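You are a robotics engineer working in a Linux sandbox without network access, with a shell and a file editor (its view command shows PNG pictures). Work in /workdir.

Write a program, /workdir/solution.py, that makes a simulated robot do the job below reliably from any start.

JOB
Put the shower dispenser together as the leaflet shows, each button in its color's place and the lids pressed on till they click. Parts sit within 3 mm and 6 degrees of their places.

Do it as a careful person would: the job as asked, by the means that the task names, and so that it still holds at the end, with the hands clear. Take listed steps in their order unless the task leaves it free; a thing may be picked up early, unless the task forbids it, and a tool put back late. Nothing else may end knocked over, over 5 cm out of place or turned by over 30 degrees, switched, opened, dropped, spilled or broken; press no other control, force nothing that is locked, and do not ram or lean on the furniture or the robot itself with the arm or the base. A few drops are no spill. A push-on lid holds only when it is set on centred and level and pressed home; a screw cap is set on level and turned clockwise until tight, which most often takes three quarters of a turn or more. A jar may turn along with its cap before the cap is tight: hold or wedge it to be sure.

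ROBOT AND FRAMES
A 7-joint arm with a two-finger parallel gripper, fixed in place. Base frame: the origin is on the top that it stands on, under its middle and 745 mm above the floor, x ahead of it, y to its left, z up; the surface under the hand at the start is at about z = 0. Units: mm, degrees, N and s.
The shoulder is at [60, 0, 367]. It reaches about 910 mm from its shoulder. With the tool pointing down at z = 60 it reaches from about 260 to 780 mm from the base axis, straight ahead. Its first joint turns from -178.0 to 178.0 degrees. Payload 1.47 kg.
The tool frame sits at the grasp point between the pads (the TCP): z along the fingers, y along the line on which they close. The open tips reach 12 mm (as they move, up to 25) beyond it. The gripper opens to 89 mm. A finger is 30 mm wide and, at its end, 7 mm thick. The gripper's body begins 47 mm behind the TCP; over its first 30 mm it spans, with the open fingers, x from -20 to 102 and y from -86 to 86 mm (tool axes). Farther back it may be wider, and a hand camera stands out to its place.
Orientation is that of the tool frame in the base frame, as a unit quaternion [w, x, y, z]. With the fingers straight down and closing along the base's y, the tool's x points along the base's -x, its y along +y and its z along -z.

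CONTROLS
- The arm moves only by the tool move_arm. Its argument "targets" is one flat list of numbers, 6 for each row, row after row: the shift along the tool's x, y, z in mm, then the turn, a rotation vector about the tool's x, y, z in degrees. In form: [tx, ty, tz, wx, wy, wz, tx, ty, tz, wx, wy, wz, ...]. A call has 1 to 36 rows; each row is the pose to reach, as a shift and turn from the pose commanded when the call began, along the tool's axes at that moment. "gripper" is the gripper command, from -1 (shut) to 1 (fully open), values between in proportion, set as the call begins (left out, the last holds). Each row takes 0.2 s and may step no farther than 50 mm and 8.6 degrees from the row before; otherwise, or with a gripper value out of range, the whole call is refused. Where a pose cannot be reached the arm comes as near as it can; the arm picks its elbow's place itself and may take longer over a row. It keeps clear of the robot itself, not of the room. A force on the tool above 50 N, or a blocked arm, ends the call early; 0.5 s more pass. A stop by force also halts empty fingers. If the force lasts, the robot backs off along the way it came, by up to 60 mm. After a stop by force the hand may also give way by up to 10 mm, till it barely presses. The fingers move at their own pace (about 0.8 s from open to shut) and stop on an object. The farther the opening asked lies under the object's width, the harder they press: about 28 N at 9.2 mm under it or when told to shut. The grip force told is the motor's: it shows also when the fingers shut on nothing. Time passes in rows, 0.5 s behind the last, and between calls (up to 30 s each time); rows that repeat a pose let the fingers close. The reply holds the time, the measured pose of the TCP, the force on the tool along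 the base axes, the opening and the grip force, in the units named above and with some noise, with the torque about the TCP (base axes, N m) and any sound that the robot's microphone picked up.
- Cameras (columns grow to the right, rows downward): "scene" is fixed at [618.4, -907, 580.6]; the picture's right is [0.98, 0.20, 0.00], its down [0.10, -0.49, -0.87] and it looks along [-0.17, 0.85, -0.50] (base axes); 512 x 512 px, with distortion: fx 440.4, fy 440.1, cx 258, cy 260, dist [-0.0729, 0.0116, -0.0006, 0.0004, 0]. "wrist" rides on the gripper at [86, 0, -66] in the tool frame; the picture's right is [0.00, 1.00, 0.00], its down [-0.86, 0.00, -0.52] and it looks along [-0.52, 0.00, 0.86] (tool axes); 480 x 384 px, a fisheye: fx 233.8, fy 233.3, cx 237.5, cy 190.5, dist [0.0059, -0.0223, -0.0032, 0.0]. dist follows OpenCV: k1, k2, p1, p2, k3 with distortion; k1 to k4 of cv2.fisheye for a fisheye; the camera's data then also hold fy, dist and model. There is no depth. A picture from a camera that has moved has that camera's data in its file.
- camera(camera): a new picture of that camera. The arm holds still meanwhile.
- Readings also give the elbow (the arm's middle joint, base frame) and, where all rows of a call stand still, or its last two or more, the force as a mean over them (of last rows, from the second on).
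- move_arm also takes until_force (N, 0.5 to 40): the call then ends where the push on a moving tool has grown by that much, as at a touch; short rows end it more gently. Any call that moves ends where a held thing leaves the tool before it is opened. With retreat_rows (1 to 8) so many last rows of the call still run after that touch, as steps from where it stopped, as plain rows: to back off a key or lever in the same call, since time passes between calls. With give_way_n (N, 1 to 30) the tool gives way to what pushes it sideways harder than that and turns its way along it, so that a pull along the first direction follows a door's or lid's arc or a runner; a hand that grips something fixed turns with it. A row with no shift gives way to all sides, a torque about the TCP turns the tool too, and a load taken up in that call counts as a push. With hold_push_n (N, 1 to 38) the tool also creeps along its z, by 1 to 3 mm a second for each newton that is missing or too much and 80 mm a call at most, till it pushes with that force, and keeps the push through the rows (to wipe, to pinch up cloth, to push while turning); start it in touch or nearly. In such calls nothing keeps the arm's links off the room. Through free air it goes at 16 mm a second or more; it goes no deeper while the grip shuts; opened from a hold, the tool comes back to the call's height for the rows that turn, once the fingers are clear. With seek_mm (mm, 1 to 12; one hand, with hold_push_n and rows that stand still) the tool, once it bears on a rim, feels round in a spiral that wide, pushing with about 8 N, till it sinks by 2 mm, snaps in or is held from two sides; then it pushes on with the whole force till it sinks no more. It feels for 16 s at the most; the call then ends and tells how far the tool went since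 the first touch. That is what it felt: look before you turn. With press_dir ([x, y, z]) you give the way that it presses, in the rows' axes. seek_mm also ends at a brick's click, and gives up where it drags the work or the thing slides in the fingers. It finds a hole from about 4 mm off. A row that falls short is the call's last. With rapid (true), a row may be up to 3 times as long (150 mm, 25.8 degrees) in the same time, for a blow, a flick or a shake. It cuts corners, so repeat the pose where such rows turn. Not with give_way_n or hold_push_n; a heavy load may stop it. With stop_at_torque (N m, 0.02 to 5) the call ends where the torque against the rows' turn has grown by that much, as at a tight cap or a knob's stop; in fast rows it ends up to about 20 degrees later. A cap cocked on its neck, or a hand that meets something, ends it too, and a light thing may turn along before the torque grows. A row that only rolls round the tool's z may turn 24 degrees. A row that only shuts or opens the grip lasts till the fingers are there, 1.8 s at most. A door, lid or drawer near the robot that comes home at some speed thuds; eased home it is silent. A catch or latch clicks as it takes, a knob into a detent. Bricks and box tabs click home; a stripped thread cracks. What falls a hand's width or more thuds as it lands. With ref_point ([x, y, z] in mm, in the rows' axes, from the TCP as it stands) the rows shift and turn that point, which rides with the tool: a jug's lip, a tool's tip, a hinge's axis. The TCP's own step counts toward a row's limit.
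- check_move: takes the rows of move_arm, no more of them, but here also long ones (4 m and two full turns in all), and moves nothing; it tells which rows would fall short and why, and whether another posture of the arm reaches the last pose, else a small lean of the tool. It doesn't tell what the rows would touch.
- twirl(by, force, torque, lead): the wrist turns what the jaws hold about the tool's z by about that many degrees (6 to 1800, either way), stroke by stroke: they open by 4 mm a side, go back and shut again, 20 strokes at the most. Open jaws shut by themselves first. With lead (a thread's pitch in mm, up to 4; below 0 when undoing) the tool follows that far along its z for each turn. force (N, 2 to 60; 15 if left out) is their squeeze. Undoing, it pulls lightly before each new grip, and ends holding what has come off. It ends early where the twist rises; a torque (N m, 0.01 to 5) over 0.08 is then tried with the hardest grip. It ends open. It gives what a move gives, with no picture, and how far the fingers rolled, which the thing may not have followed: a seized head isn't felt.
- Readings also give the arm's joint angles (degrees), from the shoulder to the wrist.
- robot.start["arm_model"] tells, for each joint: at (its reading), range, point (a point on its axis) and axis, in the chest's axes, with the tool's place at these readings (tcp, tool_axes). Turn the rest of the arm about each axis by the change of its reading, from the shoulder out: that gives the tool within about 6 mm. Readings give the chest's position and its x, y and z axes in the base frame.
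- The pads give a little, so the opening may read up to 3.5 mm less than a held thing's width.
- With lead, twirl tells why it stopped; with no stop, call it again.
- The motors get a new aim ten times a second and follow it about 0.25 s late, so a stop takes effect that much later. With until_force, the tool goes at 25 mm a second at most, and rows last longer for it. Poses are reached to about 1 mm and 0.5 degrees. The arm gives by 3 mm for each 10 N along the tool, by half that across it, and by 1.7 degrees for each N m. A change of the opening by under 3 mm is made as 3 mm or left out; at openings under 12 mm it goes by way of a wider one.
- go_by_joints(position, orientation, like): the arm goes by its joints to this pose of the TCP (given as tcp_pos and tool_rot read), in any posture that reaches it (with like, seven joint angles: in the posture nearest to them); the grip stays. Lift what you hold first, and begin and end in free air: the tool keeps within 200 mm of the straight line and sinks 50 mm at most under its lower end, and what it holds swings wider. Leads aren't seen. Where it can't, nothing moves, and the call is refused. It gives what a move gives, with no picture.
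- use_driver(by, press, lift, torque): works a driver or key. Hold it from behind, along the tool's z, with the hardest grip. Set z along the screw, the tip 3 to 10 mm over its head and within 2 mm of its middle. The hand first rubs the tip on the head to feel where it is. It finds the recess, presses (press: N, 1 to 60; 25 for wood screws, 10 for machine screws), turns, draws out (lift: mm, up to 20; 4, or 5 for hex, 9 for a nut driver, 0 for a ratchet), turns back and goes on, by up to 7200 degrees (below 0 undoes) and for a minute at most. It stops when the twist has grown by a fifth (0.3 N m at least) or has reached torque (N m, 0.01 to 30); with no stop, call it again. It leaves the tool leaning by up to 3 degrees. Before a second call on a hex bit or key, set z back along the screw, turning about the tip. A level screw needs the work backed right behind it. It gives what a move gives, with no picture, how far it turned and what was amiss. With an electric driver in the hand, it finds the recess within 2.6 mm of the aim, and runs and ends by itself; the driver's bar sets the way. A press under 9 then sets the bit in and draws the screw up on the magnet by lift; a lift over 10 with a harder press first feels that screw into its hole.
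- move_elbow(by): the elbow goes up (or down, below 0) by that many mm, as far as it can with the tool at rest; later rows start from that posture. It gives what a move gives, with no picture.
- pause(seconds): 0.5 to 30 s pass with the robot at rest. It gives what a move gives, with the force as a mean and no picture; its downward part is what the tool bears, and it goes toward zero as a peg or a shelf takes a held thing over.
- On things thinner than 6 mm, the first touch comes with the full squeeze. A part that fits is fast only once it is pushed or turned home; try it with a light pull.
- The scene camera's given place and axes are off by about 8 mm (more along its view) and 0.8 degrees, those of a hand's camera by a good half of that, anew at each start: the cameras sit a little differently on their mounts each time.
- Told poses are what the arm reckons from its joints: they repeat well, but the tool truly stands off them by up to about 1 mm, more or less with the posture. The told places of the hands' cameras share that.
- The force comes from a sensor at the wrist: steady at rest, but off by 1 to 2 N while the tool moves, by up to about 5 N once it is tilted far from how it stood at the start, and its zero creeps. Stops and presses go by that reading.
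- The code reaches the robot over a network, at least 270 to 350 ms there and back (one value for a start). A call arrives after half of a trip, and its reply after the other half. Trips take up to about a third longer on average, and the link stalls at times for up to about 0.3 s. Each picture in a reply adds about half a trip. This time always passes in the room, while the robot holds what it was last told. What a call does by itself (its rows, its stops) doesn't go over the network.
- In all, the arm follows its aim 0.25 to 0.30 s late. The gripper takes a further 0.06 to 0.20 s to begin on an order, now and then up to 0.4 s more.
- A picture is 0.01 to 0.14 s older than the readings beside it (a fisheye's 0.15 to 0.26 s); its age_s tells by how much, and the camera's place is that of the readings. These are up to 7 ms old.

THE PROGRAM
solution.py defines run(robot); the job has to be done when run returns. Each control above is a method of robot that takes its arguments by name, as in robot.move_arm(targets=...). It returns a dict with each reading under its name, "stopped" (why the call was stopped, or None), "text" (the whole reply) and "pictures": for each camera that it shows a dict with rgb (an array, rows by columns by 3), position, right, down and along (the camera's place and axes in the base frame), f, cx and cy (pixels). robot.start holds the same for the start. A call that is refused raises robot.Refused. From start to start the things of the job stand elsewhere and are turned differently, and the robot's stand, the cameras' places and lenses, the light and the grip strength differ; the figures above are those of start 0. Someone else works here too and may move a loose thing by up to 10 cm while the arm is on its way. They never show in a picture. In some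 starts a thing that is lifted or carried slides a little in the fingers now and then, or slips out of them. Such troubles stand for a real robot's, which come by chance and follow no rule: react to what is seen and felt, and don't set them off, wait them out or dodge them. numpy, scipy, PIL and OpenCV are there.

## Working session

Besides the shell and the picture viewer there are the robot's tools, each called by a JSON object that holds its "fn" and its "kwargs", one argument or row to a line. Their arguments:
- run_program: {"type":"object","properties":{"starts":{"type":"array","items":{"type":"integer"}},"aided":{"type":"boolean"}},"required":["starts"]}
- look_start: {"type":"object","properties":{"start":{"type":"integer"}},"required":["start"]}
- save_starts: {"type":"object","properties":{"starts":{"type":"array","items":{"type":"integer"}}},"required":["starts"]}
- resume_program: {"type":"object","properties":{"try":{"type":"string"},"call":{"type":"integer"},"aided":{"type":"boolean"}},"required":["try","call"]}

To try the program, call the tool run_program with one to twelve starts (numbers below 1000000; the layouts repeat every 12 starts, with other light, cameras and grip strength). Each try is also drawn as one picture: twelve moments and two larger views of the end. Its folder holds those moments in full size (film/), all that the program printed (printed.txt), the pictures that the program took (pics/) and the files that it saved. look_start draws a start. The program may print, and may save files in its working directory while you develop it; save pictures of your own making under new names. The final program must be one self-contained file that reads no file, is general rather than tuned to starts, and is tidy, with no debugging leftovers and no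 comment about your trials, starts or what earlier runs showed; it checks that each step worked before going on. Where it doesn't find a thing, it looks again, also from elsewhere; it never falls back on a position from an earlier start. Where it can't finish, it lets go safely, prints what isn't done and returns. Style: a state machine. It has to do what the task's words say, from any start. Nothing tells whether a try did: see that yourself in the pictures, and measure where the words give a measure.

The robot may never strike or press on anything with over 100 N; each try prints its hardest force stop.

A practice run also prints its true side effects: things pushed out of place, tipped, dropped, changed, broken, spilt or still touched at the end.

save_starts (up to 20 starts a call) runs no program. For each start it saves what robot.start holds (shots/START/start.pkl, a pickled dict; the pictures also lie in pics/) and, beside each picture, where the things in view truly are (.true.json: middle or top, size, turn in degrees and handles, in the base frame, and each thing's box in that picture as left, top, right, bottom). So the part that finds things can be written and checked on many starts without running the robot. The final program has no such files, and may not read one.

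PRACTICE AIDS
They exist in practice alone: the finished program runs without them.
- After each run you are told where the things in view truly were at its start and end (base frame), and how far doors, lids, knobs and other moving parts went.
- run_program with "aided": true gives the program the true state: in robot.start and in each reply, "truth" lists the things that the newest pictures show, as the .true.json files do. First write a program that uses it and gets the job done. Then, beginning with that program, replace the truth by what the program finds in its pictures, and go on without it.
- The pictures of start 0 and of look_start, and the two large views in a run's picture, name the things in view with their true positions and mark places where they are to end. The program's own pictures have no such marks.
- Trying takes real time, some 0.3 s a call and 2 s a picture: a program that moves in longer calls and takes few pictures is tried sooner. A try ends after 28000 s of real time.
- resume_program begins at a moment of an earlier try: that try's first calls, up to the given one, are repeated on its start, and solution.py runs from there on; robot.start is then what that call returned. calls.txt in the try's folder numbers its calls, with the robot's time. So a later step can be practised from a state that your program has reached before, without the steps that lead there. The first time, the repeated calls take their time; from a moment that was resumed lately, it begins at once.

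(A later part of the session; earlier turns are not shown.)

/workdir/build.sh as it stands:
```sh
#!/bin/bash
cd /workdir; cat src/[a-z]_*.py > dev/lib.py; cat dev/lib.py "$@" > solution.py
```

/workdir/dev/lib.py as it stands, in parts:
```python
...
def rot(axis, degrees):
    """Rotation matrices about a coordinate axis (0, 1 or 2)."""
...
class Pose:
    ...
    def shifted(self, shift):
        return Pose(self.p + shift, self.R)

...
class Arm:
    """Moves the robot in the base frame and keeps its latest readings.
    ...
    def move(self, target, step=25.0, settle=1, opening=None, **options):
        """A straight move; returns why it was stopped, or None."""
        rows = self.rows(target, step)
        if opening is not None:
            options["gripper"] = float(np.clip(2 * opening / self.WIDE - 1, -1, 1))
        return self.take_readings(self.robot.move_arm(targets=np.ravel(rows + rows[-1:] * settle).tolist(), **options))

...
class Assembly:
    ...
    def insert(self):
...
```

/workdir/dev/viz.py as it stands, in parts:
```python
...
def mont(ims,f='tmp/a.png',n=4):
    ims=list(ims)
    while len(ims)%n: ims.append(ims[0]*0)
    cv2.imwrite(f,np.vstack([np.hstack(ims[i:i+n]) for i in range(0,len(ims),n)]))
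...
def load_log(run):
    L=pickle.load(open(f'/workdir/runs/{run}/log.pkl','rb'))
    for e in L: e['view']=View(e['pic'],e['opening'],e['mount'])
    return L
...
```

View /workdir/runs/014_start0/film.png

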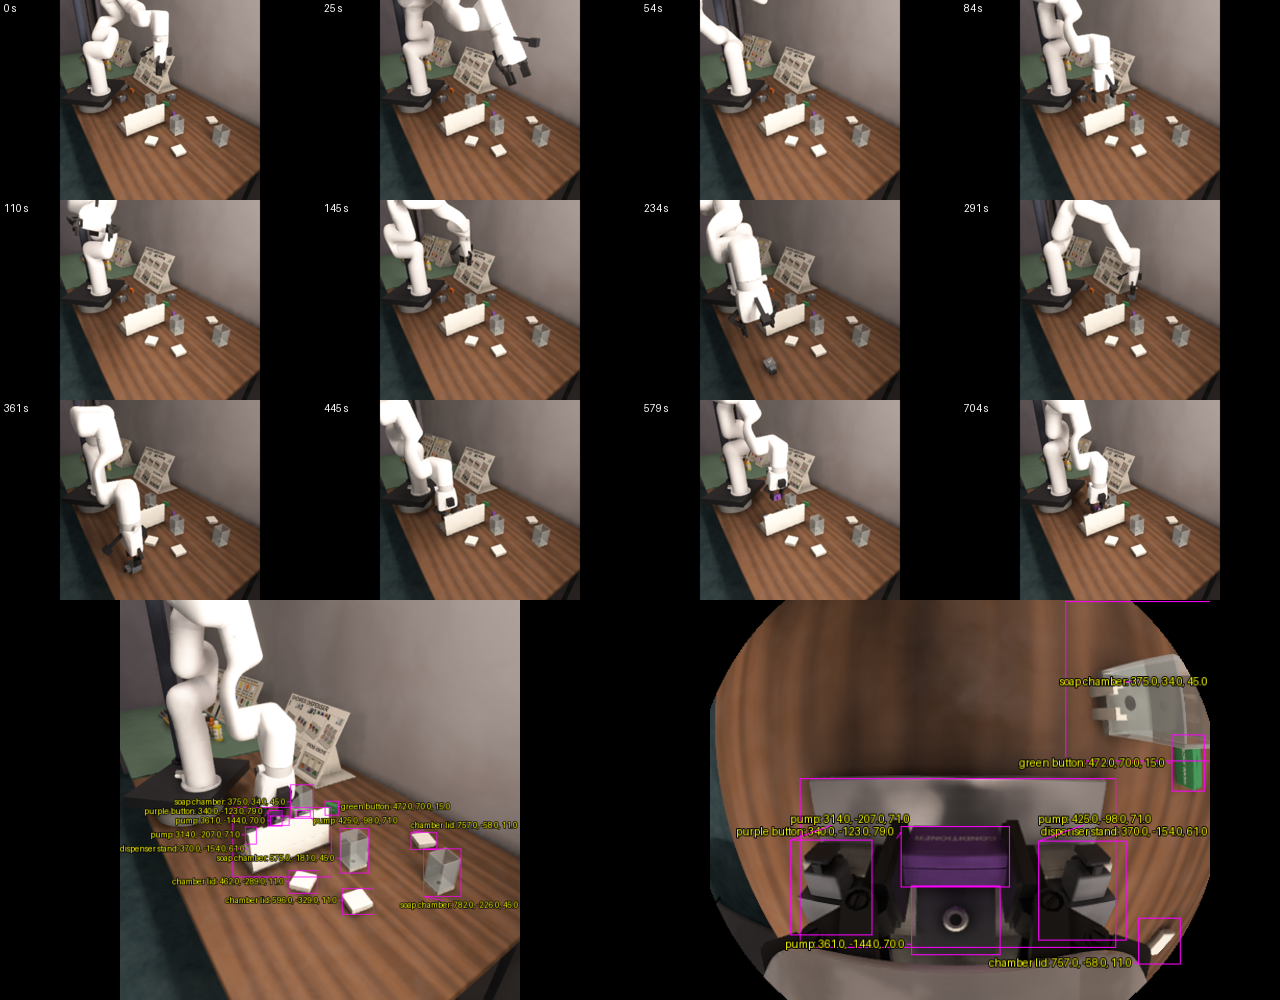

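```bash
cd /workdir && sed -n 230,700p runs/014_start0/log.txt | grep -E "until_force|SETBACK|gripper|held|^pick|^insert" | cut -c1-420 | head -90
```

```text
   #147 310s move_arm {'until_force': 25} -> [ 378.9 -163.    85.7] F[-1.   1.4  1.7] w40.0 stopped in row 9: the force on the tool changed by as much as was asked; the commanded pose now lies on the row's line, as far along as the tool got
   #148 312s move_arm {'gripper': 0.25984251968503935} -> [ 378.9 -163.    85.7] F[-0.3  0.5  0.2] w55.9 
pick t=322 pump 
   #152 324s move_arm {'gripper': 0.889763779527559} -> [ 88.1 303.4 146.4] F[-0.4  0.5 -0.1] w84.0 
   #157 331s move_arm {'until_force': 7} -> [105.3 274.7  26.3] F[-0.1  0.8  0.3] w84.0 
   #158 333s move_arm {'gripper': -1.0} -> [105.2 274.6  26.5] F[0.  0.8 0.4] w68.0 
     held [  3.8 -13.8  26.2] [11.5 11.6 89.4]
     held [  2.1 -13.7  26.5] [10.3 10.4 89.4]
   #166 349s move_arm {'until_force': 4} -> [ 423.2 -463.6   27.1] F[-0.4  0.7  0.1] w68.0 stopped in row 10: the force on the tool changed by as much as was asked; the commanded pose now lies on the row's line, as far along as the tool got
   #167 351s move_arm {'gripper': 0.889763779527559} -> [ 423.2 -463.6   27. ] F[-0.2  0.6 -0.2] w84.0 
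pick t=356 pump right pump
   #170 358s move_arm {'gripper': 0.25984251968503935} -> [ 430.2 -451.6  155.8] F[0.  0.8 0.1] w55.9 
   #175 365s move_arm {'until_force': 7} -> [ 431.  -451.1   36.2] F[-0.2  0.8  0.1] w55.9 
   #176 367s move_arm {'gripper': -1.0} -> [ 431.1 -451.2   36.2] F[-0.1  0.8  0. ] w40.0 
     held [ 0.7  0.2 36.1] [0.3 0.1 0.1]
insert t=376 pump right pump
     held [ 0.7  0.2 36.1] [0.3 0.2 0.1]
     held [ 0.8  0.1 36.2] [0.6 0.3 0. ]
   #184 383s move_arm {'until_force': 25} -> [ 325.1 -217.7   89.8] F[-0.4  0.8  0.1] w40.0 stopped in row 7: the force on the tool changed by as much as was asked; the commanded pose now lies on the row's line, as far along as the tool got
SETBACK the right pump stopped 4 mm short of its seat
     held [ 0.7  0.1 35.4] [-0.2  0.4 -0. ]
insert t=387 pump right pump
     held [ 0.8  0.1 35.4] [-0.1  0.4 -0. ]
     held [ 1.   0.1 35.4] [ 0.1  0.4 -0. ]
   #192 394s move_arm {'until_force': 25} -> [ 325.1 -217.8   89.5] F[-1.2  1.5  1.6] w40.0 stopped in row 6: the force on the tool changed by as much as was asked; the commanded pose now lies on the row's line, as far along as the tool got
SETBACK the right pump stopped 4 mm short of its seat
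     held [ 0.8  0.1 35.4] [-0.2  0.3 -0. ]
insert t=398 pump right pump
     held [ 0.9  0.1 35.4] [-0.1  0.3 -0. ]
     held [ 1.   0.1 35.4] [0.1 0.3 0. ]
   #200 405s move_arm {'until_force': 25} -> [ 325.  -217.9   88.8] F[-0.9  0.8  0. ] w40.0 stopped in row 7: the force on the tool changed by as much as was asked; the commanded pose now lies on the row's line, as far along as the tool got
SETBACK the right pump stopped 4 mm short of its seat
     held [ 1.   0.2 35. ] [-0.4  0.3 -0. ]
insert t=409 pump right pump
     held [ 1.   0.2 35. ] [-0.4  0.2 -0. ]
     held [ 1.1  0.2 35.1] [-0.1  0.2 -0. ]
   #208 416s move_arm {'until_force': 25} -> [ 324.8 -218.3   88.3] F[-0.6  0.8  0.1] w40.0 stopped in row 7: the force on the tool changed by as much as was asked; the commanded pose now lies on the row's line, as far along as the tool got
SETBACK the right pump stopped 3 mm short of its seat
     held [ 1.1  0.2 34.5] [-0.8  0.2 -0. ]
insert t=420 pump right pump
     held [ 1.2  0.2 34.4] [-0.7  0.2 -0.1]
     held [ 1.2  0.2 34.5] [-0.6  0.1 -0. ]
   #216 426s move_arm {'until_force': 25} -> [ 325.1 -218.2   88. ] F[-1.   1.   1.3] w40.0 stopped in row 6: the force on the tool changed by as much as was asked; the commanded pose now lies on the row's line, as far along as the tool got
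SETBACK the right pump stopped 4 mm short of its seat
     held [ 1.2  0.2 34.4] [-0.8  0.1 -0. ]
insert t=430 pump right pump
     held [ 1.1  0.2 34.4] [-0.8  0.1 -0. ]
     held [ 1.4  0.2 34.4] [-0.6  0.1 -0. ]
   #224 437s move_arm {'until_force': 25} -> [ 325.5 -218.4   87.7] F[-0.5  0.6 -0.2] w40.0 stopped in row 7: the force on the tool changed by as much as was asked; the commanded pose now lies on the row's line, as far along as the tool got
SETBACK the right pump stopped 3 mm short of its seat
     held [ 1.3  0.2 33.8] [-1.1  0.1 -0. ]
insert t=440 pump right pump
     held [ 1.4  0.2 33.8] [-1.1  0.1 -0. ]
     held [ 1.5  0.2 33.8] [-1.  0.  0.]
   #232 447s move_arm {'until_force': 25} -> [ 325.8 -218.5   87.5] F[-0.7  1.1  0.8] w40.0 stopped in row 7: the force on the tool changed by as much as was asked; the commanded pose now lies on the row's line, as far along as the tool got
SETBACK the right pump stopped 4 mm short of its seat
     held [ 1.4  0.2 33.6] [-1.4  0.  -0. ]
insert t=451 pump right pump
     held [ 1.4  0.2 33.6] [-1.4 -0.  -0. ]
     held [ 1.6  0.3 33.6] [-1.3  0.  -0. ]
   #240 458s move_arm {'until_force': 25} -> [ 325.6 -218.8   86.6] F[ 0.   0.8 -0.3] w40.0 stopped in row 6: the force on the tool changed by as much as was asked; the commanded pose now lies on the row's line, as far along as the tool got
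SETBACK the right pump stopped 3 mm short of its seat
     held [ 1.6  0.2 32.9] [-1.6 -0.1 -0. ]
insert t=471 pump right pump
     held [ 1.6  0.2 33. ] [-1.7 -0.  -0. ]
     held [ 1.6  0.2 33.1] [-1.5 -0.  -0. ]
   #252 477s move_arm {'until_force': 25} -> [ 325.3 -219.3   82.9] F[-0.3  1.5  1.6] w40.0 stopped in row 8: the force on the tool changed by as much as was asked; the commanded pose now lies on the row's line, as far along as the tool got
   #253 479s move_arm {'gripper': 0.25984251968503935} -> [ 325.3 -219.2   82.9] F[0.2 0.8 0.3] w55.9 
pick t=486 button middle button
   #257 488s move_arm {'gripper': 0.34983127109111356} -> [545.1 -51.2 151. ] F[-0.1  1.1 -0.1] w60.0 
   #262 494s move_arm {'until_force': 7} -> [545.1 -52.9  31.4] F[ 0.   1.  -0.1] w60.0 
   #263 497s move_arm {'gripper': -1.0} -> [545.  -52.8  31.4] F[-0.2  1.   0.1] w43.9 
     held [-5.2  0.  31.9] [-14.5  -0.1   0.1]
insert t=507 button middle button
     held [-5.2  0.1 31.8] [-13.9  -0.1   0.1]
     held [-5.4  0.1 32. ] [-14.   -0.1   0.1]
   #271 514s move_arm {'until_force': 25} -> [ 343.1 -126.2   95.6] F[-0.9  2.1  3.1] w43.9 stopped in row 10: the force on the tool changed by as much as was asked; the commanded pose now lies on the row's line, as far along as the tool got
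SETBACK the middle button stopped 7 mm short of its seat
     held [-5.2  0.1 31.9] [-14.   -0.1   0.1]
insert t=517 button middle button
     held [-5.3  0.1 32.1] [-13.8  -0.2   0.2]
     held [-5.6  0.1 32.3] [-13.8  -0.2   0.2]
   #279 524s move_arm {'until_force': 25} -> [ 342.2 -125.2   94.5] F[-1.1  2.1  3.1] w43.9 stopped in row 10: the force on the tool changed by as much as was asked; the commanded pose now lies on the row's line, as far along as the tool got
SETBACK the middle button stopped 5 mm short of its seat
     held [-5.1  0.1 31.8] [-13.9  -0.2   0.2]
insert t=528 button middle button
     held [-5.2  0.1 31.9] [-13.9  -0.2   0.2]
     held [-5.4  0.1 32. ] [-14.2  -0.2   0.2]
   #287 535s move_arm {'until_force': 25} -> [ 342.4 -125.7   94.7] F[-0.7  1.7  3.1] w43.9 stopped in row 10: the force on the tool changed by as much as was asked; the commanded pose now lies on the row's line, as far along as the tool got
SETBACK the middle button stopped 6 mm short of its seat
```

```bash
cd /workdir && cat > dev/x1.py <<'EOF'
def run(robot):
    import numpy as np
    np.set_printoptions(precision=1, suppress=True)
    for k in range(22):
        r = robot.move_arm(targets=[0,0,(5 if k==0 else 1.0),0,0,0]*3)
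        print(k, np.array(r['tcp_pos']), np.array(r['ft_force']), np.round(r['ft_torque'],2), r['stopped'] or '', [l for l in r['text'].split('\n') if 'sound' in l or 'click' in l])
        if r['ft_force'][2] > 38: break
    print(r['text'])
EOF
cp dev/x1.py solution.py
```

```text
(no output)
```

{"fn": "resume_program", "kwargs": {
  "try": "014_start0",
  "call": 112
}}

```text
start 0: the program ran to its end; ended at 297 s after 22 calls; force stops 0; side effects: soap pump0 is still touched; picture: runs/015_start0/film.png
truly, at the start (base frame, mm): dispenser stand middle [370.0, -154.0, 61.0], turned -135.0 degrees; pump middle [166.0, 87.0, 21.0], turned 149.0 degrees; orange button middle [184.0, 224.0, 15.0], turned -41.0 degrees; soap chamber middle [575.0, -181.0, 45.0], turned -52.0 degrees; pump middle [489.0, 175.0, 21.0], turned -90.0 degrees; purple button middle [541.0, -54.0, 15.0], turned -73.0 degrees; soap chamber middle [375.0, 34.0, 45.0], turned 143.0 degrees; pump middle [106.0, 272.0, 21.0], turned 122.0 degrees; green button middle [472.0, 70.0, 15.0], turned -26.0 degrees; soap chamber middle [782.0, -226.0, 45.0], turned 35.0 degrees; chamber lid middle [596.0, -329.0, 11.0], turned 35.0 degrees; chamber lid middle [757.0, -58.0, 11.0], turned 113.0 degrees; chamber lid middle [462.0, -289.0, 11.0], turned 172.0 degrees
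truly, at the end (base frame, mm): dispenser stand middle [370.0, -154.0, 61.0], turned -135.0 degrees; pump middle [425.0, -98.0, 71.0], turned -135.0 degrees; orange button middle [184.0, 224.0, 15.0], turned -41.0 degrees; soap chamber middle [575.0, -181.0, 45.0], turned -52.0 degrees; pump middle [489.0, 175.0, 21.0], turned -90.0 degrees; purple button middle [541.0, -54.0, 15.0], turned -73.0 degrees; soap chamber middle [375.0, 34.0, 45.0], turned 143.0 degrees; pump middle [106.0, 272.0, 21.0], turned 122.0 degrees; green button middle [472.0, 70.0, 15.0], turned -26.0 degrees; soap chamber middle [782.0, -226.0, 45.0], turned 35.0 degrees; chamber lid middle [596.0, -329.0, 11.0], turned 35.0 degrees; chamber lid middle [757.0, -58.0, 11.0], turned 113.0 degrees; chamber lid middle [462.0, -289.0, 11.0], turned 172.0 degrees
0 [ 435.1 -108.4  100.5] [ 0.   0.6 -0.6] [-0.1  0.   0. ]  []
1 [ 434.8 -108.4   99.4] [-0.1  0.5 -0.5] [-0.1 -0.   0. ]  []
2 [ 434.9 -108.5   98.7] [ 0.   0.6 -0.4] [-0.1  0.   0. ]  []
3 [ 434.9 -108.5   97.6] [ 0.1  0.7 -0.5] [-0.1  0.   0. ]  []
4 [ 434.9 -108.5   96.6] [-0.2  0.5 -0.5] [-0.1 -0.   0. ]  []
5 [ 435.  -108.6   95.3] [ 0.   0.6 -0.7] [-0.1 -0.   0. ]  []
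6 [ 434.9 -108.6   95.3] [ 0.1  0.5 -0.5] [-0.1  0.   0. ]  []
7 [ 435.  -108.6   93.7] [ 0.   0.4 -0.8] [-0.1 -0.   0. ]  []
8 [ 434.8 -108.4   92.5] [-0.2  0.5 -0.6] [-0.1 -0.   0. ]  []
9 [ 435.1 -108.6   91.4] [ 0.   0.6 -0.6] [-0.1  0.   0. ]  []
10 [ 434.9 -108.2   90.7] [-0.6  1.5  0.8] [-0.1  0.1 -0. ]  []
11 [ 434.9 -108.1   90.6] [-1.4  2.   2.6] [-0.1  0.  -0. ]  []
12 [ 434.8 -107.8   90.2] [-2.4  2.6  5.2] [-0.1  0.1 -0. ]  []
13 [ 434.4 -107.7   89.9] [-3.   3.7  6.6] [-0.1  0.1 -0. ]  []
14 [ 434.3 -107.5   89.6] [-4.2  4.4  8.9] [-0.1  0.1 -0. ]  []
15 [ 434.2 -107.2   89.2] [-5.3  4.7 11.7] [-0.1  0.   0. ]  []
16 [ 433.7 -107.3   85.9] [-4.4  3.6  5. ] [-0.1  0.1  0.1]  []
17 [ 433.8 -107.2   85.9] [-5.5  4.   7.9] [-0.2  0.1  0.1]  []
18 [ 433.9 -107.1   85.9] [-6.7  4.  11.2] [-0.1  0.1  0.1]  []
19 [ 434.1 -107.    85.9] [-7.6  4.5 14.3] [-0.1  0.1  0.1]  []
20 [ 434.2 -106.9   85.8] [-8.8  4.8 17. ] [-0.1  0.1  0.1]  []
21 [ 434.2 -106.9   85.8] [-8.4  5.1 19.4] [-0.1  0.1  0.1]  []
time_s: 297.1
tcp_pos: [434.2, -106.9, 85.8]
tool_rot: [0.0, 0.385, 0.923, -0.001]
ft_force: [-8.4, 5.1, 19.4]
mean force: [-8.32, 5.09, 19.33]
ft_torque: [-0.07, 0.15, 0.06]
width: 40.0
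finger_force: 27.8
joint angles: [-54.6, 20.6, 33.8, 143.8, -31.8, 22.0, -127.3]
elbow: [167.1, -100.1, 626.3]
joints allow a turn about the tool's z of: [360.0, -70.0]
chest position: [-0.2, -0.0, 367.2]
chest axes: [[1.0, 0.0, 0.0003], [0.0, 1.0, -0.0001], [-0.0003, 0.0001, 1.0]]
```

```bash
cd /workdir && ls runs/014_start0/film | tail -5; export OMP_NUM_THREADS=1; cat > tmp/v1.py <<'EOF'
import sys; sys.path.insert(0,'dev')
from viz import *
L=load_log('014_start0')
ims=[]
for i,e in enumerate(L):
    if e['load'] and e['load'][0]=='button' and len(ims)<8:
        print(i,e['n'],e['where'],[(t['name'],t['centre'],t['yaw'],t.get('size')) for t in e['truth'] if t['name'] in('pump','purple button')])
        ims.append(e['view'].rgb[:,:,::-1])
mont(ims[:6],n=3)
EOF
python tmp/v1.py
```

```text
07_291s.png
08_361s.png
09_445s.png
10_579s.png
11_704s.png
77 265 ['carry', 'run'] [('pump', [425.0, -97.0, 71.0], -135.0, [40.0, 68.0, 42.0]), ('pump', [369.0, -153.0, 71.0], -136.0, [40.0, 68.0, 42.0]), ('purple button', [542.0, -53.0, 135.0], -74.0, [44.0, 16.0, 30.0]), ('pump', [314.0, -207.0, 71.0], -135.0, [40.0, 68.0, 42.0])]
78 267 ['insert', 'run'] [('pump', [425.0, -97.0, 71.0], -135.0, [40.0, 68.0, 42.0]), ('pump', [369.0, -153.0, 71.0], -136.0, [40.0, 68.0, 42.0]), ('purple button', [347.0, -129.0, 156.0], -136.0, [44.0, 16.0, 30.0]), ('pump', [314.0, -207.0, 71.0], -135.0, [40.0, 68.0, 42.0])]
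79 269 ['insert', 'run'] [('pump', [425.0, -97.0, 71.0], -135.0, [40.0, 68.0, 42.0]), ('pump', [369.0, -153.0, 71.0], -136.0, [40.0, 68.0, 42.0]), ('purple button', [347.0, -130.0, 110.0], -135.0, [44.0, 16.0, 30.0]), ('pump', [314.0, -207.0, 71.0], -135.0, [40.0, 68.0, 42.0])]
80 273 ['carry', 'run'] [('pump', [425.0, -97.0, 71.0], -135.0, [40.0, 68.0, 42.0]), ('pump', [369.0, -153.0, 71.0], -135.0, [40.0, 68.0, 42.0]), ('purple button', [347.0, -130.0, 156.0], -135.0, [44.0, 16.0, 30.0]), ('pump', [314.0, -207.0, 71.0], -135.0, [40.0, 68.0, 42.0])]
81 275 ['insert', 'run'] [('pump', [425.0, -97.0, 71.0], -135.0, [40.0, 68.0, 42.0]), ('pump', [369.0, -153.0, 71.0], -135.0, [40.0, 68.0, 42.0]), ('purple button', [347.0, -129.0, 156.0], -135.0, [44.0, 16.0, 30.0]), ('pump', [314.0, -207.0, 71.0], -135.0, [40.0, 68.0, 42.0])]
82 277 ['insert', 'run'] [('pump', [425.0, -97.0, 71.0], -135.0, [40.0, 68.0, 42.0]), ('pump', [369.0, -153.0, 71.0], -135.0, [40.0, 68.0, 42.0]), ('purple button', [347.0, -130.0, 109.0], -135.0, [44.0, 16.0, 30.0]), ('pump', [314.0, -207.0, 71.0], -135.0, [40.0, 68.0, 42.0])]
83 281 ['carry', 'run'] [('pump', [425.0, -97.0, 71.0], -135.0, [40.0, 68.0, 42.0]), ('pump', [369.0, -152.0, 71.0], -135.0, [40.0, 68.0, 42.0]), ('purple button', [347.0, -130.0, 156.0], -136.0, [44.0, 16.0, 30.0]), ('pump', [314.0, -207.0, 71.0], -135.0, [40.0, 68.0, 42.0])]
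84 283 ['insert', 'run'] [('pump', [425.0, -97.0, 71.0], -135.0, [40.0, 68.0, 42.0]), ('pump', [369.0, -152.0, 71.0], -135.0, [40.0, 68.0, 42.0]), ('purple button', [347.0, -128.0, 156.0], -136.0, [44.0, 16.0, 30.0]), ('pump', [314.0, -207.0, 71.0], -135.0, [40.0, 68.0, 42.0])]
```

```bash
cd /workdir && export OMP_NUM_THREADS=1; cat > tmp/v1.py <<'EOF'
import sys; sys.path.insert(0,'dev')
from viz import *
L=load_log('014_start0')
ims=[cv2.resize(L[i]['view'].rgb[:,:,::-1],None,fx=1.4,fy=1.4,interpolation=cv2.INTER_CUBIC) for i in (78,79,len(L)-2,len(L)-1)]
for i in range(84,len(L),3): print(i,[(t['centre'],t['yaw'],t.get('size')) for t in L[i]['truth'] if t['name'] in('pump','purple button') and 330<t['centre'][0]<400])
mont(ims,n=2)
EOF
python tmp/v1.py; grep -E "until_force': 25" runs/014_start0/log.txt | tail -20 | cut -c1-100
```

```text
84 [([369.0, -152.0, 71.0], -135.0, [40.0, 68.0, 42.0]), ([347.0, -128.0, 156.0], -136.0, [44.0, 16.0, 30.0])]
87 [([369.0, -152.0, 71.0], -135.0, [40.0, 68.0, 42.0]), ([346.0, -128.0, 156.0], -136.0, [44.0, 16.0, 30.0])]
90 [([369.0, -153.0, 71.0], -135.0, [40.0, 68.0, 42.0]), ([347.0, -129.0, 157.0], -135.0, [44.0, 16.0, 30.0])]
93 [([368.0, -153.0, 71.0], -135.0, [40.0, 68.0, 42.0]), ([347.0, -129.0, 156.0], -135.0, [44.0, 16.0, 30.0])]
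96 [([369.0, -153.0, 71.0], -135.0, [40.0, 68.0, 42.0]), ([347.0, -129.0, 157.0], -135.0, [44.0, 16.0, 30.0])]
99 [([368.0, -152.0, 71.0], -135.0, [40.0, 68.0, 42.0]), ([347.0, -129.0, 156.0], -135.0, [44.0, 16.0, 30.0])]
102 [([369.0, -153.0, 71.0], -135.0, [40.0, 68.0, 42.0]), ([347.0, -128.0, 156.0], -135.0, [44.0, 16.0, 30.0])]
105 [([369.0, -153.0, 71.0], -135.0, [40.0, 68.0, 42.0]), ([346.0, -128.0, 157.0], -136.0, [44.0, 16.0, 30.0])]
108 [([369.0, -153.0, 71.0], -135.0, [40.0, 68.0, 42.0]), ([347.0, -129.0, 156.0], -135.0, [44.0, 16.0, 30.0])]
111 [([369.0, -153.0, 71.0], -135.0, [40.0, 68.0, 42.0]), ([347.0, -128.0, 156.0], -135.0, [44.0, 16.0, 30.0])]
114 [([369.0, -153.0, 71.0], -135.0, [40.0, 68.0, 42.0]), ([347.0, -129.0, 156.0], -135.0, [44.0, 16.0, 30.0])]
117 [([369.0, -153.0, 71.0], -135.0, [40.0, 68.0, 42.0]), ([347.0, -128.0, 156.0], -135.0, [44.0, 16.0, 30.0])]
120 [([369.0, -153.0, 71.0], -135.0, [40.0, 68.0, 42.0]), ([347.0, -129.0, 157.0], -135.0, [44.0, 16.0, 30.0])]
123 [([369.0, -153.0, 71.0], -135.0, [40.0, 68.0, 42.0]), ([347.0, -129.0, 156.0], -135.0, [44.0, 16.0, 30.0])]
126 [([369.0, -152.0, 71.0], -135.0, [40.0, 68.0, 42.0]), ([347.0, -129.0, 156.0], -135.0, [44.0, 16.0, 30.0])]
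129 [([369.0, -152.0, 71.0], -135.0, [40.0, 68.0, 42.0]), ([347.0, -129.0, 156.0], -135.0, [44.0, 16.0, 30.0])]
132 [([369.0, -152.0, 71.0], -135.0, [40.0, 68.0, 42.0]), ([347.0, -129.0, 156.0], -135.0, [44.0, 16.0, 30.0])]
   #252 477s move_arm {'until_force': 25} -> [ 325.3 -219.3   82.9] F[-0.3  1.5  1.6] w40.0 stopped 
   #271 514s move_arm {'until_force': 25} -> [ 343.1 -126.2   95.6] F[-0.9  2.1  3.1] w43.9 stopped 
   #279 524s move_arm {'until_force': 25} -> [ 342.2 -125.2   94.5] F[-1.1  2.1  3.1] w43.9 stopped 
   #287 535s move_arm {'until_force': 25} -> [ 342.4 -125.7   94.7] F[-0.7  1.7  3.1] w43.9 stopped 
   #295 545s move_arm {'until_force': 25} -> [ 342.3 -126.    94.9] F[-0.7  2.1  3.2] w43.9 stopped 
   #303 556s move_arm {'until_force': 25} -> [ 342.2 -125.9   95.3] F[-1.   1.7  2.7] w43.9 stopped 
   #311 567s move_arm {'until_force': 25} -> [ 342.4 -125.8   94.5] F[-0.8  1.7  2.9] w43.9 stopped 
   #319 577s move_arm {'until_force': 25} -> [ 342.5 -125.7   94.9] F[-1.   2.1  3.3] w43.9 stopped 
   #327 588s move_arm {'until_force': 25} -> [ 343.1 -125.6   94.9] F[-0.9  1.8  2.9] w43.9 stopped 
   #335 599s move_arm {'until_force': 25} -> [ 342.3 -125.3   94.1] F[-0.7  1.9  3.6] w43.9 stopped 
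   #343 609s move_arm {'until_force': 25} -> [ 342.  -126.4   94.8] F[-0.7  1.8  1.4] w43.9 stopped 
   #351 620s move_arm {'until_force': 25} -> [ 342.9 -126.1   95. ] F[-0.8  2.2  3.3] w43.9 stopped 
   #359 630s move_arm {'until_force': 25} -> [ 342.6 -125.    93.9] F[-0.5  2.   1.2] w43.9 stopped 
   #367 640s move_arm {'until_force': 25} -> [ 342.8 -126.1   94. ] F[-0.7  2.   2.9] w43.9 stopped 
   #375 651s move_arm {'until_force': 25} -> [ 342.9 -126.3   94.4] F[-0.7  1.9  2.9] w43.9 stopped 
   #383 661s move_arm {'until_force': 25} -> [ 343.1 -126.2   94.5] F[-0.8  2.1  2.9] w43.9 stopped 
   #391 672s move_arm {'until_force': 25} -> [ 342.9 -126.6   94.2] F[-0.8  2.   3.2] w43.9 stopped 
   #399 682s move_arm {'until_force': 25} -> [ 341.7 -126.    93.5] F[-0.5  1.6  1.2] w43.9 stopped 
   #407 693s move_arm {'until_force': 25} -> [ 342.6 -126.1   93.7] F[-0.8  2.1  2.8] w43.9 stopped 
   #415 703s move_arm {'until_force': 25} -> [ 342.7 -126.4   93.7] F[-0.9  2.1  2.5] w43.9 stopped 
```

View /workdir/tmp/a.png

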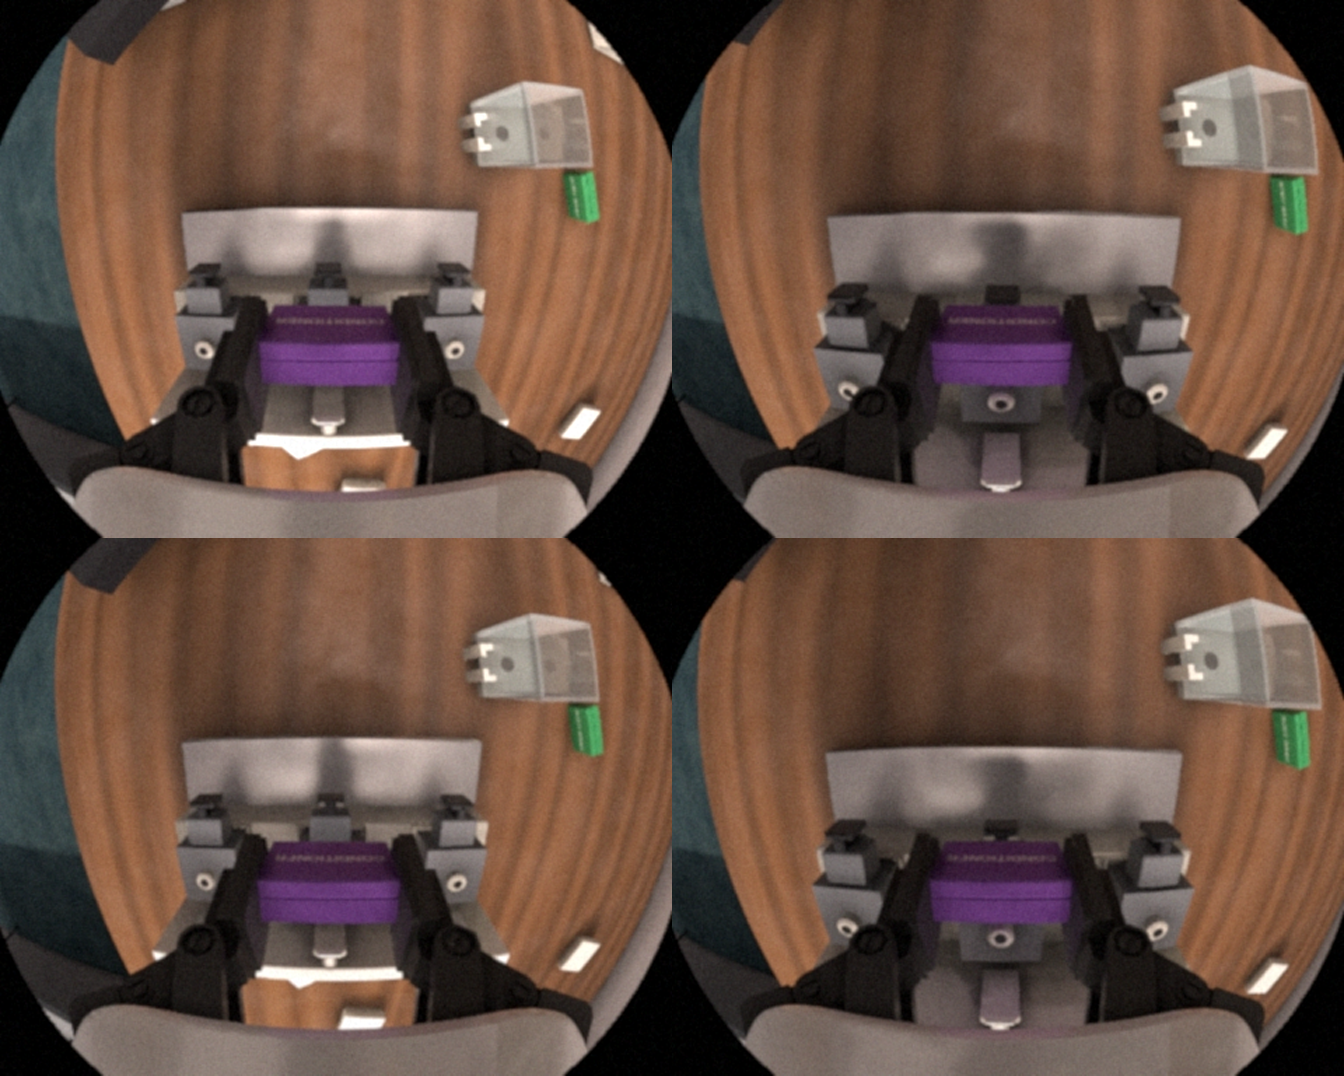

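```bash
cd /workdir && sed -n '/#263/,/#272/p' runs/014_start0/log.txt | cut -c1-200; cat > dev/x1.py <<'EOF'
def run(robot):
    import numpy as np
    from scipy.spatial.transform import Rotation
    np.set_printoptions(precision=1, suppress=True)
    w,x,y,z = robot.start['tool_rot']; R = Rotation.from_quat([x,y,z,w]).as_matrix(); d = R.T @ [0,0,-1]
    for k in range(20):
        r = robot.move_arm(targets=[*(d*(4 if k<3 else 2.0)),0,0,0]*3)
        s = ''
        if k>2 and k%2==0:
            c = robot.camera(camera='wrist'); s = [(t['name'][:4],t['centre']) for t in c['truth'] if t['name'] in('pump','purple button') and 330<t['centre'][0]<400]
        print(k, np.array(r['tcp_pos']), np.array(r['ft_force']), np.round(r['ft_torque'],2), r['stopped'] or '', [l for l in r['text'].split('\n') if 'sound' in l or 'click' in l], s)
        if r['ft_force'][2] > 25: break
    robot.camera(camera='wrist'); robot.camera(camera='scene')
EOF
cp dev/x1.py solution.py
```

```text
   #263 497s move_arm {'gripper': -1.0} -> [545.  -52.8  31.4] F[-0.2  1.   0.1] w43.9 
   #264 499s move_arm  -> [545.1 -52.3 151.7] F[ 0.   0.7 -0.2] w43.9 
carry t=499 button middle button
   #265 look 77 ['carry', 'run']
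     check_load button agree 0.92/42 at [542.  -53.4 119.2] rot [-0.4  0. ] yaw -73.6
     held [-5.2  0.  31.9] [-14.5  -0.1   0.1]
   #266 507s go_by_joints  -> [ 349.4 -130.9  172.1] F[ 0.2  0.8 -0.3] w43.9 
insert t=507 button middle button
   #267 look 78 ['insert', 'run']
     check_load button agree 0.86/42 at [ 347.2 -128.7  139.8] rot [-0.6  0.3] yaw -135.6
     held [-5.2  0.1 31.8] [-13.9  -0.1   0.1]
     sight_stand stand agree 0.63/148 at [ 371.9 -155.    -0. ] rot [ 0.1 -0. ] yaw -135.3
   #268 509s move_arm  -> [ 348.9 -132.8  125.5] F[ 0.1  1.2 -0.2] w43.9 
   #269 look 79 ['insert', 'run']
     check_load button agree 0.85/42 at [ 347.5 -130.7   93.6] rot [0.2 0. ] yaw -135.0
     held [-5.4  0.1 32. ] [-14.   -0.1   0.1]
     sight_stand stand agree 0.74/109 at [ 371.9 -155.4   -0.2] rot [ 0.1 -0. ] yaw -135.2
   #270 511s move_arm  -> [ 349.2 -132.7  116.7] F[ 0.   1.2 -0.4] w43.9 
   #271 514s move_arm {'until_force': 25} -> [ 343.1 -126.2   95.6] F[-0.9  2.1  3.1] w43.9 stopped in row 10: the force on the tool changed by as much as was asked; the commanded pose now lies on the
SETBACK the middle button stopped 7 mm short of its seat
recover t=514 button middle button
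   #272 515s move_arm  -> [ 349.1 -132.2  171.9] F[ 0.   1.4 -0.3] w43.9 
```

{"fn": "resume_program", "kwargs": {
  "try": "014_start0",
  "call": 270,
  "aided": true
}}

```text
start 0: the program ran to its end; ended at 559 s after 30 calls; force stops 0; side effects: soap pump1 is still touched; soap button1 is still touched; picture: runs/016_start0/film.png
truly, at the start (base frame, mm): dispenser stand middle [370.0, -154.0, 61.0], turned -135.0 degrees; pump middle [166.0, 87.0, 21.0], turned 149.0 degrees; orange button middle [184.0, 224.0, 15.0], turned -41.0 degrees; soap chamber middle [575.0, -181.0, 45.0], turned -52.0 degrees; pump middle [489.0, 175.0, 21.0], turned -90.0 degrees; purple button middle [541.0, -54.0, 15.0], turned -73.0 degrees; soap chamber middle [375.0, 34.0, 45.0], turned 143.0 degrees; pump middle [106.0, 272.0, 21.0], turned 122.0 degrees; green button middle [472.0, 70.0, 15.0], turned -26.0 degrees; soap chamber middle [782.0, -226.0, 45.0], turned 35.0 degrees; chamber lid middle [596.0, -329.0, 11.0], turned 35.0 degrees; chamber lid middle [757.0, -58.0, 11.0], turned 113.0 degrees; chamber lid middle [462.0, -289.0, 11.0], turned 172.0 degrees
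truly, at the end (base frame, mm): dispenser stand middle [370.0, -154.0, 61.0], turned -135.0 degrees; pump middle [424.0, -98.0, 71.0], turned -135.0 degrees; orange button middle [184.0, 224.0, 15.0], turned -41.0 degrees; soap chamber middle [575.0, -181.0, 45.0], turned -52.0 degrees; pump middle [347.0, -131.0, 53.0], turned -135.0 degrees; purple button middle [334.0, -119.0, 32.0], turned -135.0 degrees; soap chamber middle [375.0, 34.0, 45.0], turned 143.0 degrees; pump middle [314.0, -207.0, 71.0], turned -135.0 degrees; green button middle [472.0, 70.0, 15.0], turned -26.0 degrees; soap chamber middle [782.0, -226.0, 45.0], turned 35.0 degrees; chamber lid middle [596.0, -329.0, 11.0], turned 35.0 degrees; chamber lid middle [757.0, -58.0, 11.0], turned 113.0 degrees; chamber lid middle [462.0, -289.0, 11.0], turned 172.0 degrees
0 [ 341.5 -124.9   93.5] [-4.5  4.9 11.3] [-0.1  0.1  0.1]  [] 
1 [ 339.8 -123.1   89.9] [-7.2  8.9 15.3] [0.1 0.2 0.1]  [] 
2 [ 340.1 -123.5   85.2] [-6.8  8.1 13.5] [ 0.1  0.1 -0.1]  [] 
3 [ 340.1 -123.4   85.1] [-8.   7.6 17. ] [ 0.   0.1 -0.1]  [] 
4 [ 339.9 -123.1   84.5] [-9.4  8.5 22.1] [ 0.1  0.1 -0.1]  [] [('pump', [359.0, -142.0, 70.0]), ('purp', [337.0, -120.0, 68.0])]
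5 [ 339.3 -122.3   81.6] [-9.7 10.6 20.3] [ 0.1  0.1 -0.1]  [] 
6 [ 337.  -121.2   72.2] [-6.2  9.5  0. ] [0.1 0.2 0.1]  [] [('pump', [351.0, -135.0, 68.0]), ('purp', [333.0, -118.0, 57.0])]
7 [ 336.5 -121.2   70.4] [-6.7  8.6 -0.6] [0.  0.2 0.1]  [] 
8 [ 336.8 -121.2   67.8] [-6.3  8.3 -1.1] [0.  0.2 0.1]  [] [('pump', [349.0, -133.0, 66.0]), ('purp', [333.0, -118.0, 52.0])]
9 [ 336.5 -121.5   66.2] [-7.   8.6  0.2] [0.  0.1 0.1]  [] 
10 [ 336.7 -121.3   65.4] [-8.   9.4  3.4] [-0.1  0.   0.1]  [] [('pump', [349.0, -133.0, 65.0]), ('purp', [333.0, -118.0, 50.0])]
11 [ 336.3 -121.1   63.7] [-8.4  9.5  3.9] [-0.1  0.   0.1]  [] 
12 [ 336.1 -121.2   60.5] [-7.9  9.   2.1] [-0.1  0.   0.1]  [] [('pump', [348.0, -132.0, 63.0]), ('purp', [333.0, -118.0, 45.0])]
13 [ 336.1 -121.    59. ] [-7.6  8.9  1.9] [-0.1  0.   0.1]  [] 
14 [ 337.  -122.1   56.9] [-6.3  7.5  0.7] [-0.1  0.1  0.1]  [] [('pump', [347.0, -131.0, 63.0]), ('purp', [334.0, -119.0, 41.0])]
15 [ 336.7 -122.3   55.4] [-6.6  8.2  1.6] [-0.1  0.   0.1]  [] 
16 [ 336.8 -122.5   53.5] [-6.3  7.7  1.3] [-0.1  0.   0.1]  [] [('pump', [346.0, -131.0, 59.0]), ('purp', [333.0, -119.0, 38.0])]
17 [ 337.1 -122.3   51.5] [-6.   8.4  1.7] [-0.1  0.   0.1]  [] 
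18 [ 336.6 -122.4   49.4] [-6.2  7.4  1.3] [-0.1  0.1  0.1]  [] [('pump', [347.0, -131.0, 55.0]), ('purp', [333.0, -119.0, 34.0])]
19 [ 336.8 -122.4   47.7] [-5.9  6.6  1. ] [-0.1  0.   0. ]  []
```

```bash
cd /workdir && sed -n 262,272p runs/014_start0/calls.txt; python -c "
import cv2,glob
for f in sorted(glob.glob('tmp/leaf*.png')+glob.glob('tmp/a_*.png')): print(f, cv2.imread(f).shape)"
```

```text
262 513.5 s move_arm
263 515.4 s move_arm
264 515.7 s camera
265 517.3 s go_by_joints
266 517.7 s camera
267 519.4 s move_arm
268 519.8 s camera
269 521.3 s move_arm
270 524.2 s move_arm
271 526.1 s move_arm
272 526.5 s camera
tmp/a_button.png (1000, 1500, 3)
tmp/a_chamber.png (1000, 1500, 3)
tmp/a_lid.png (1000, 1500, 3)
tmp/a_mix.png (1000, 1500, 3)
tmp/a_pump.png (1000, 1500, 3)
tmp/leaf0.png (900, 1320, 3)
tmp/leaf1.png (900, 1320, 3)
tmp/leaf2.png (900, 1320, 3)
tmp/leaf3.png (900, 1320, 3)
tmp/leaf4.png (900, 1320, 3)
tmp/leaf5.png (900, 1320, 3)
tmp/leaf6.png (900, 1320, 3)
```

View /workdir/tmp/a_button.png

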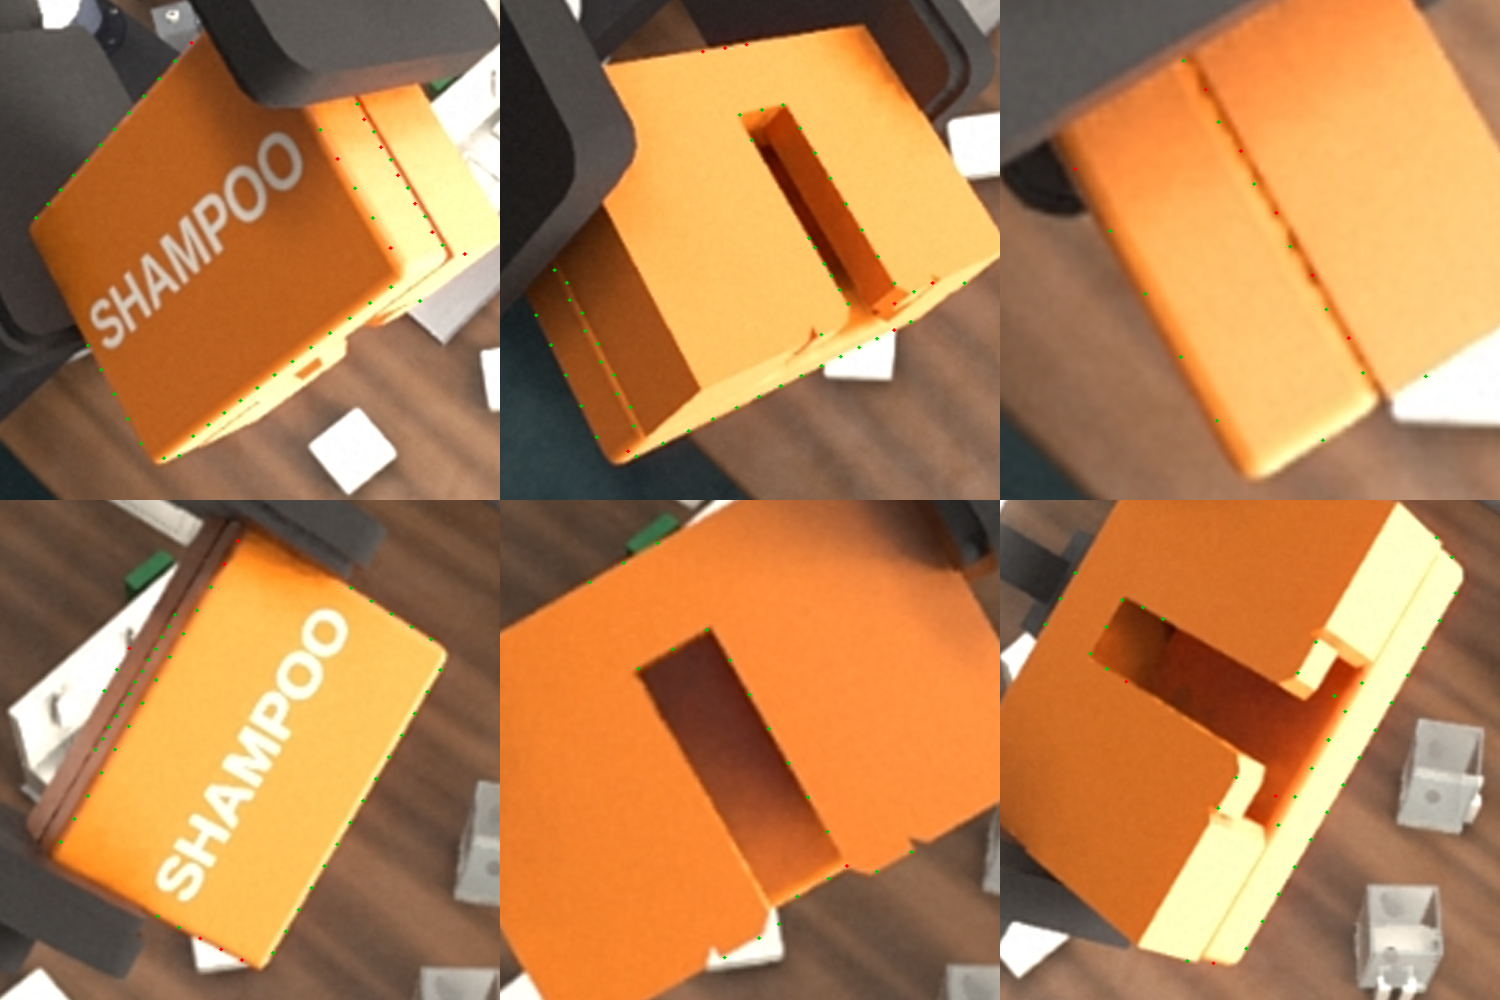

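View /workdir/tmp/leaf0.png

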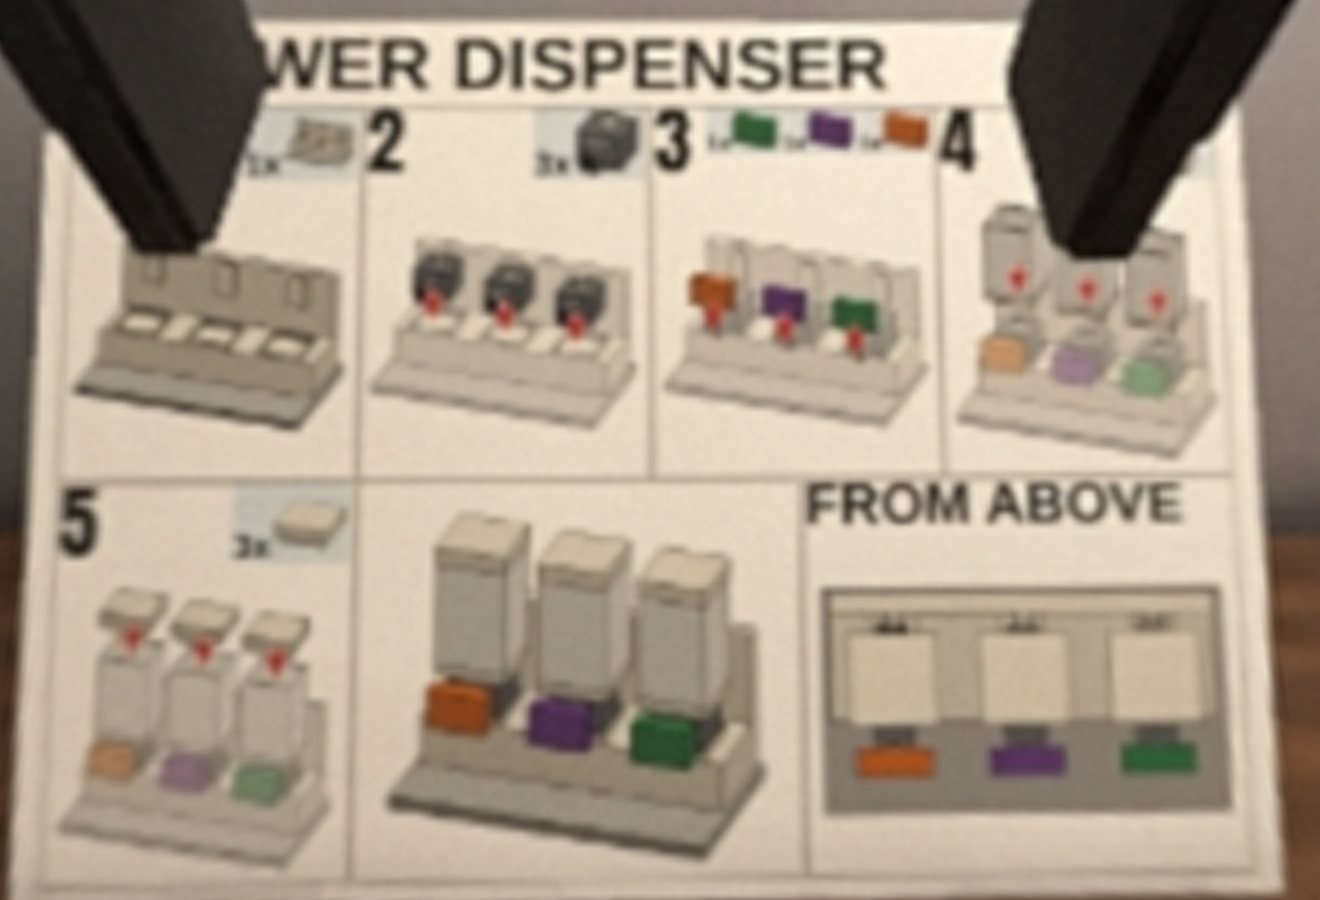

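```bash
cd /workdir && cat > dev/x1.py <<'EOF'
def run(robot):
    np.set_printoptions(precision=1, suppress=True)
    arm = Arm(robot); P = arm.pose; S = rot(2,-135.0)
    print(P.p)
    for dy in (0, -1, -2, -3, 1, 2):
        top = P.shifted(S @ [0,dy,0]); arm.move(top, settle=2)
        for dz in (4, 6, 7, 8, 9, 10, 12, 14, 18):
            arm.move(top.shifted(-dz*Z), settle=2)
            print(dy, dz, S.T@(arm.pose.p-P.p), S.T@arm.force)
            if arm.force[2] > 3.5: break
        c = robot.camera(camera='wrist'); print([(t['name'][:4],S.T@(np.array(t['centre'])-[370,-154,0])) for t in c['truth'] if t['name'] in('pump','purple button') and 330<t['centre'][0]<400])
        arm.move(top, settle=0)
EOF
./build.sh dev/x1.py
```

```text
(no output)
```

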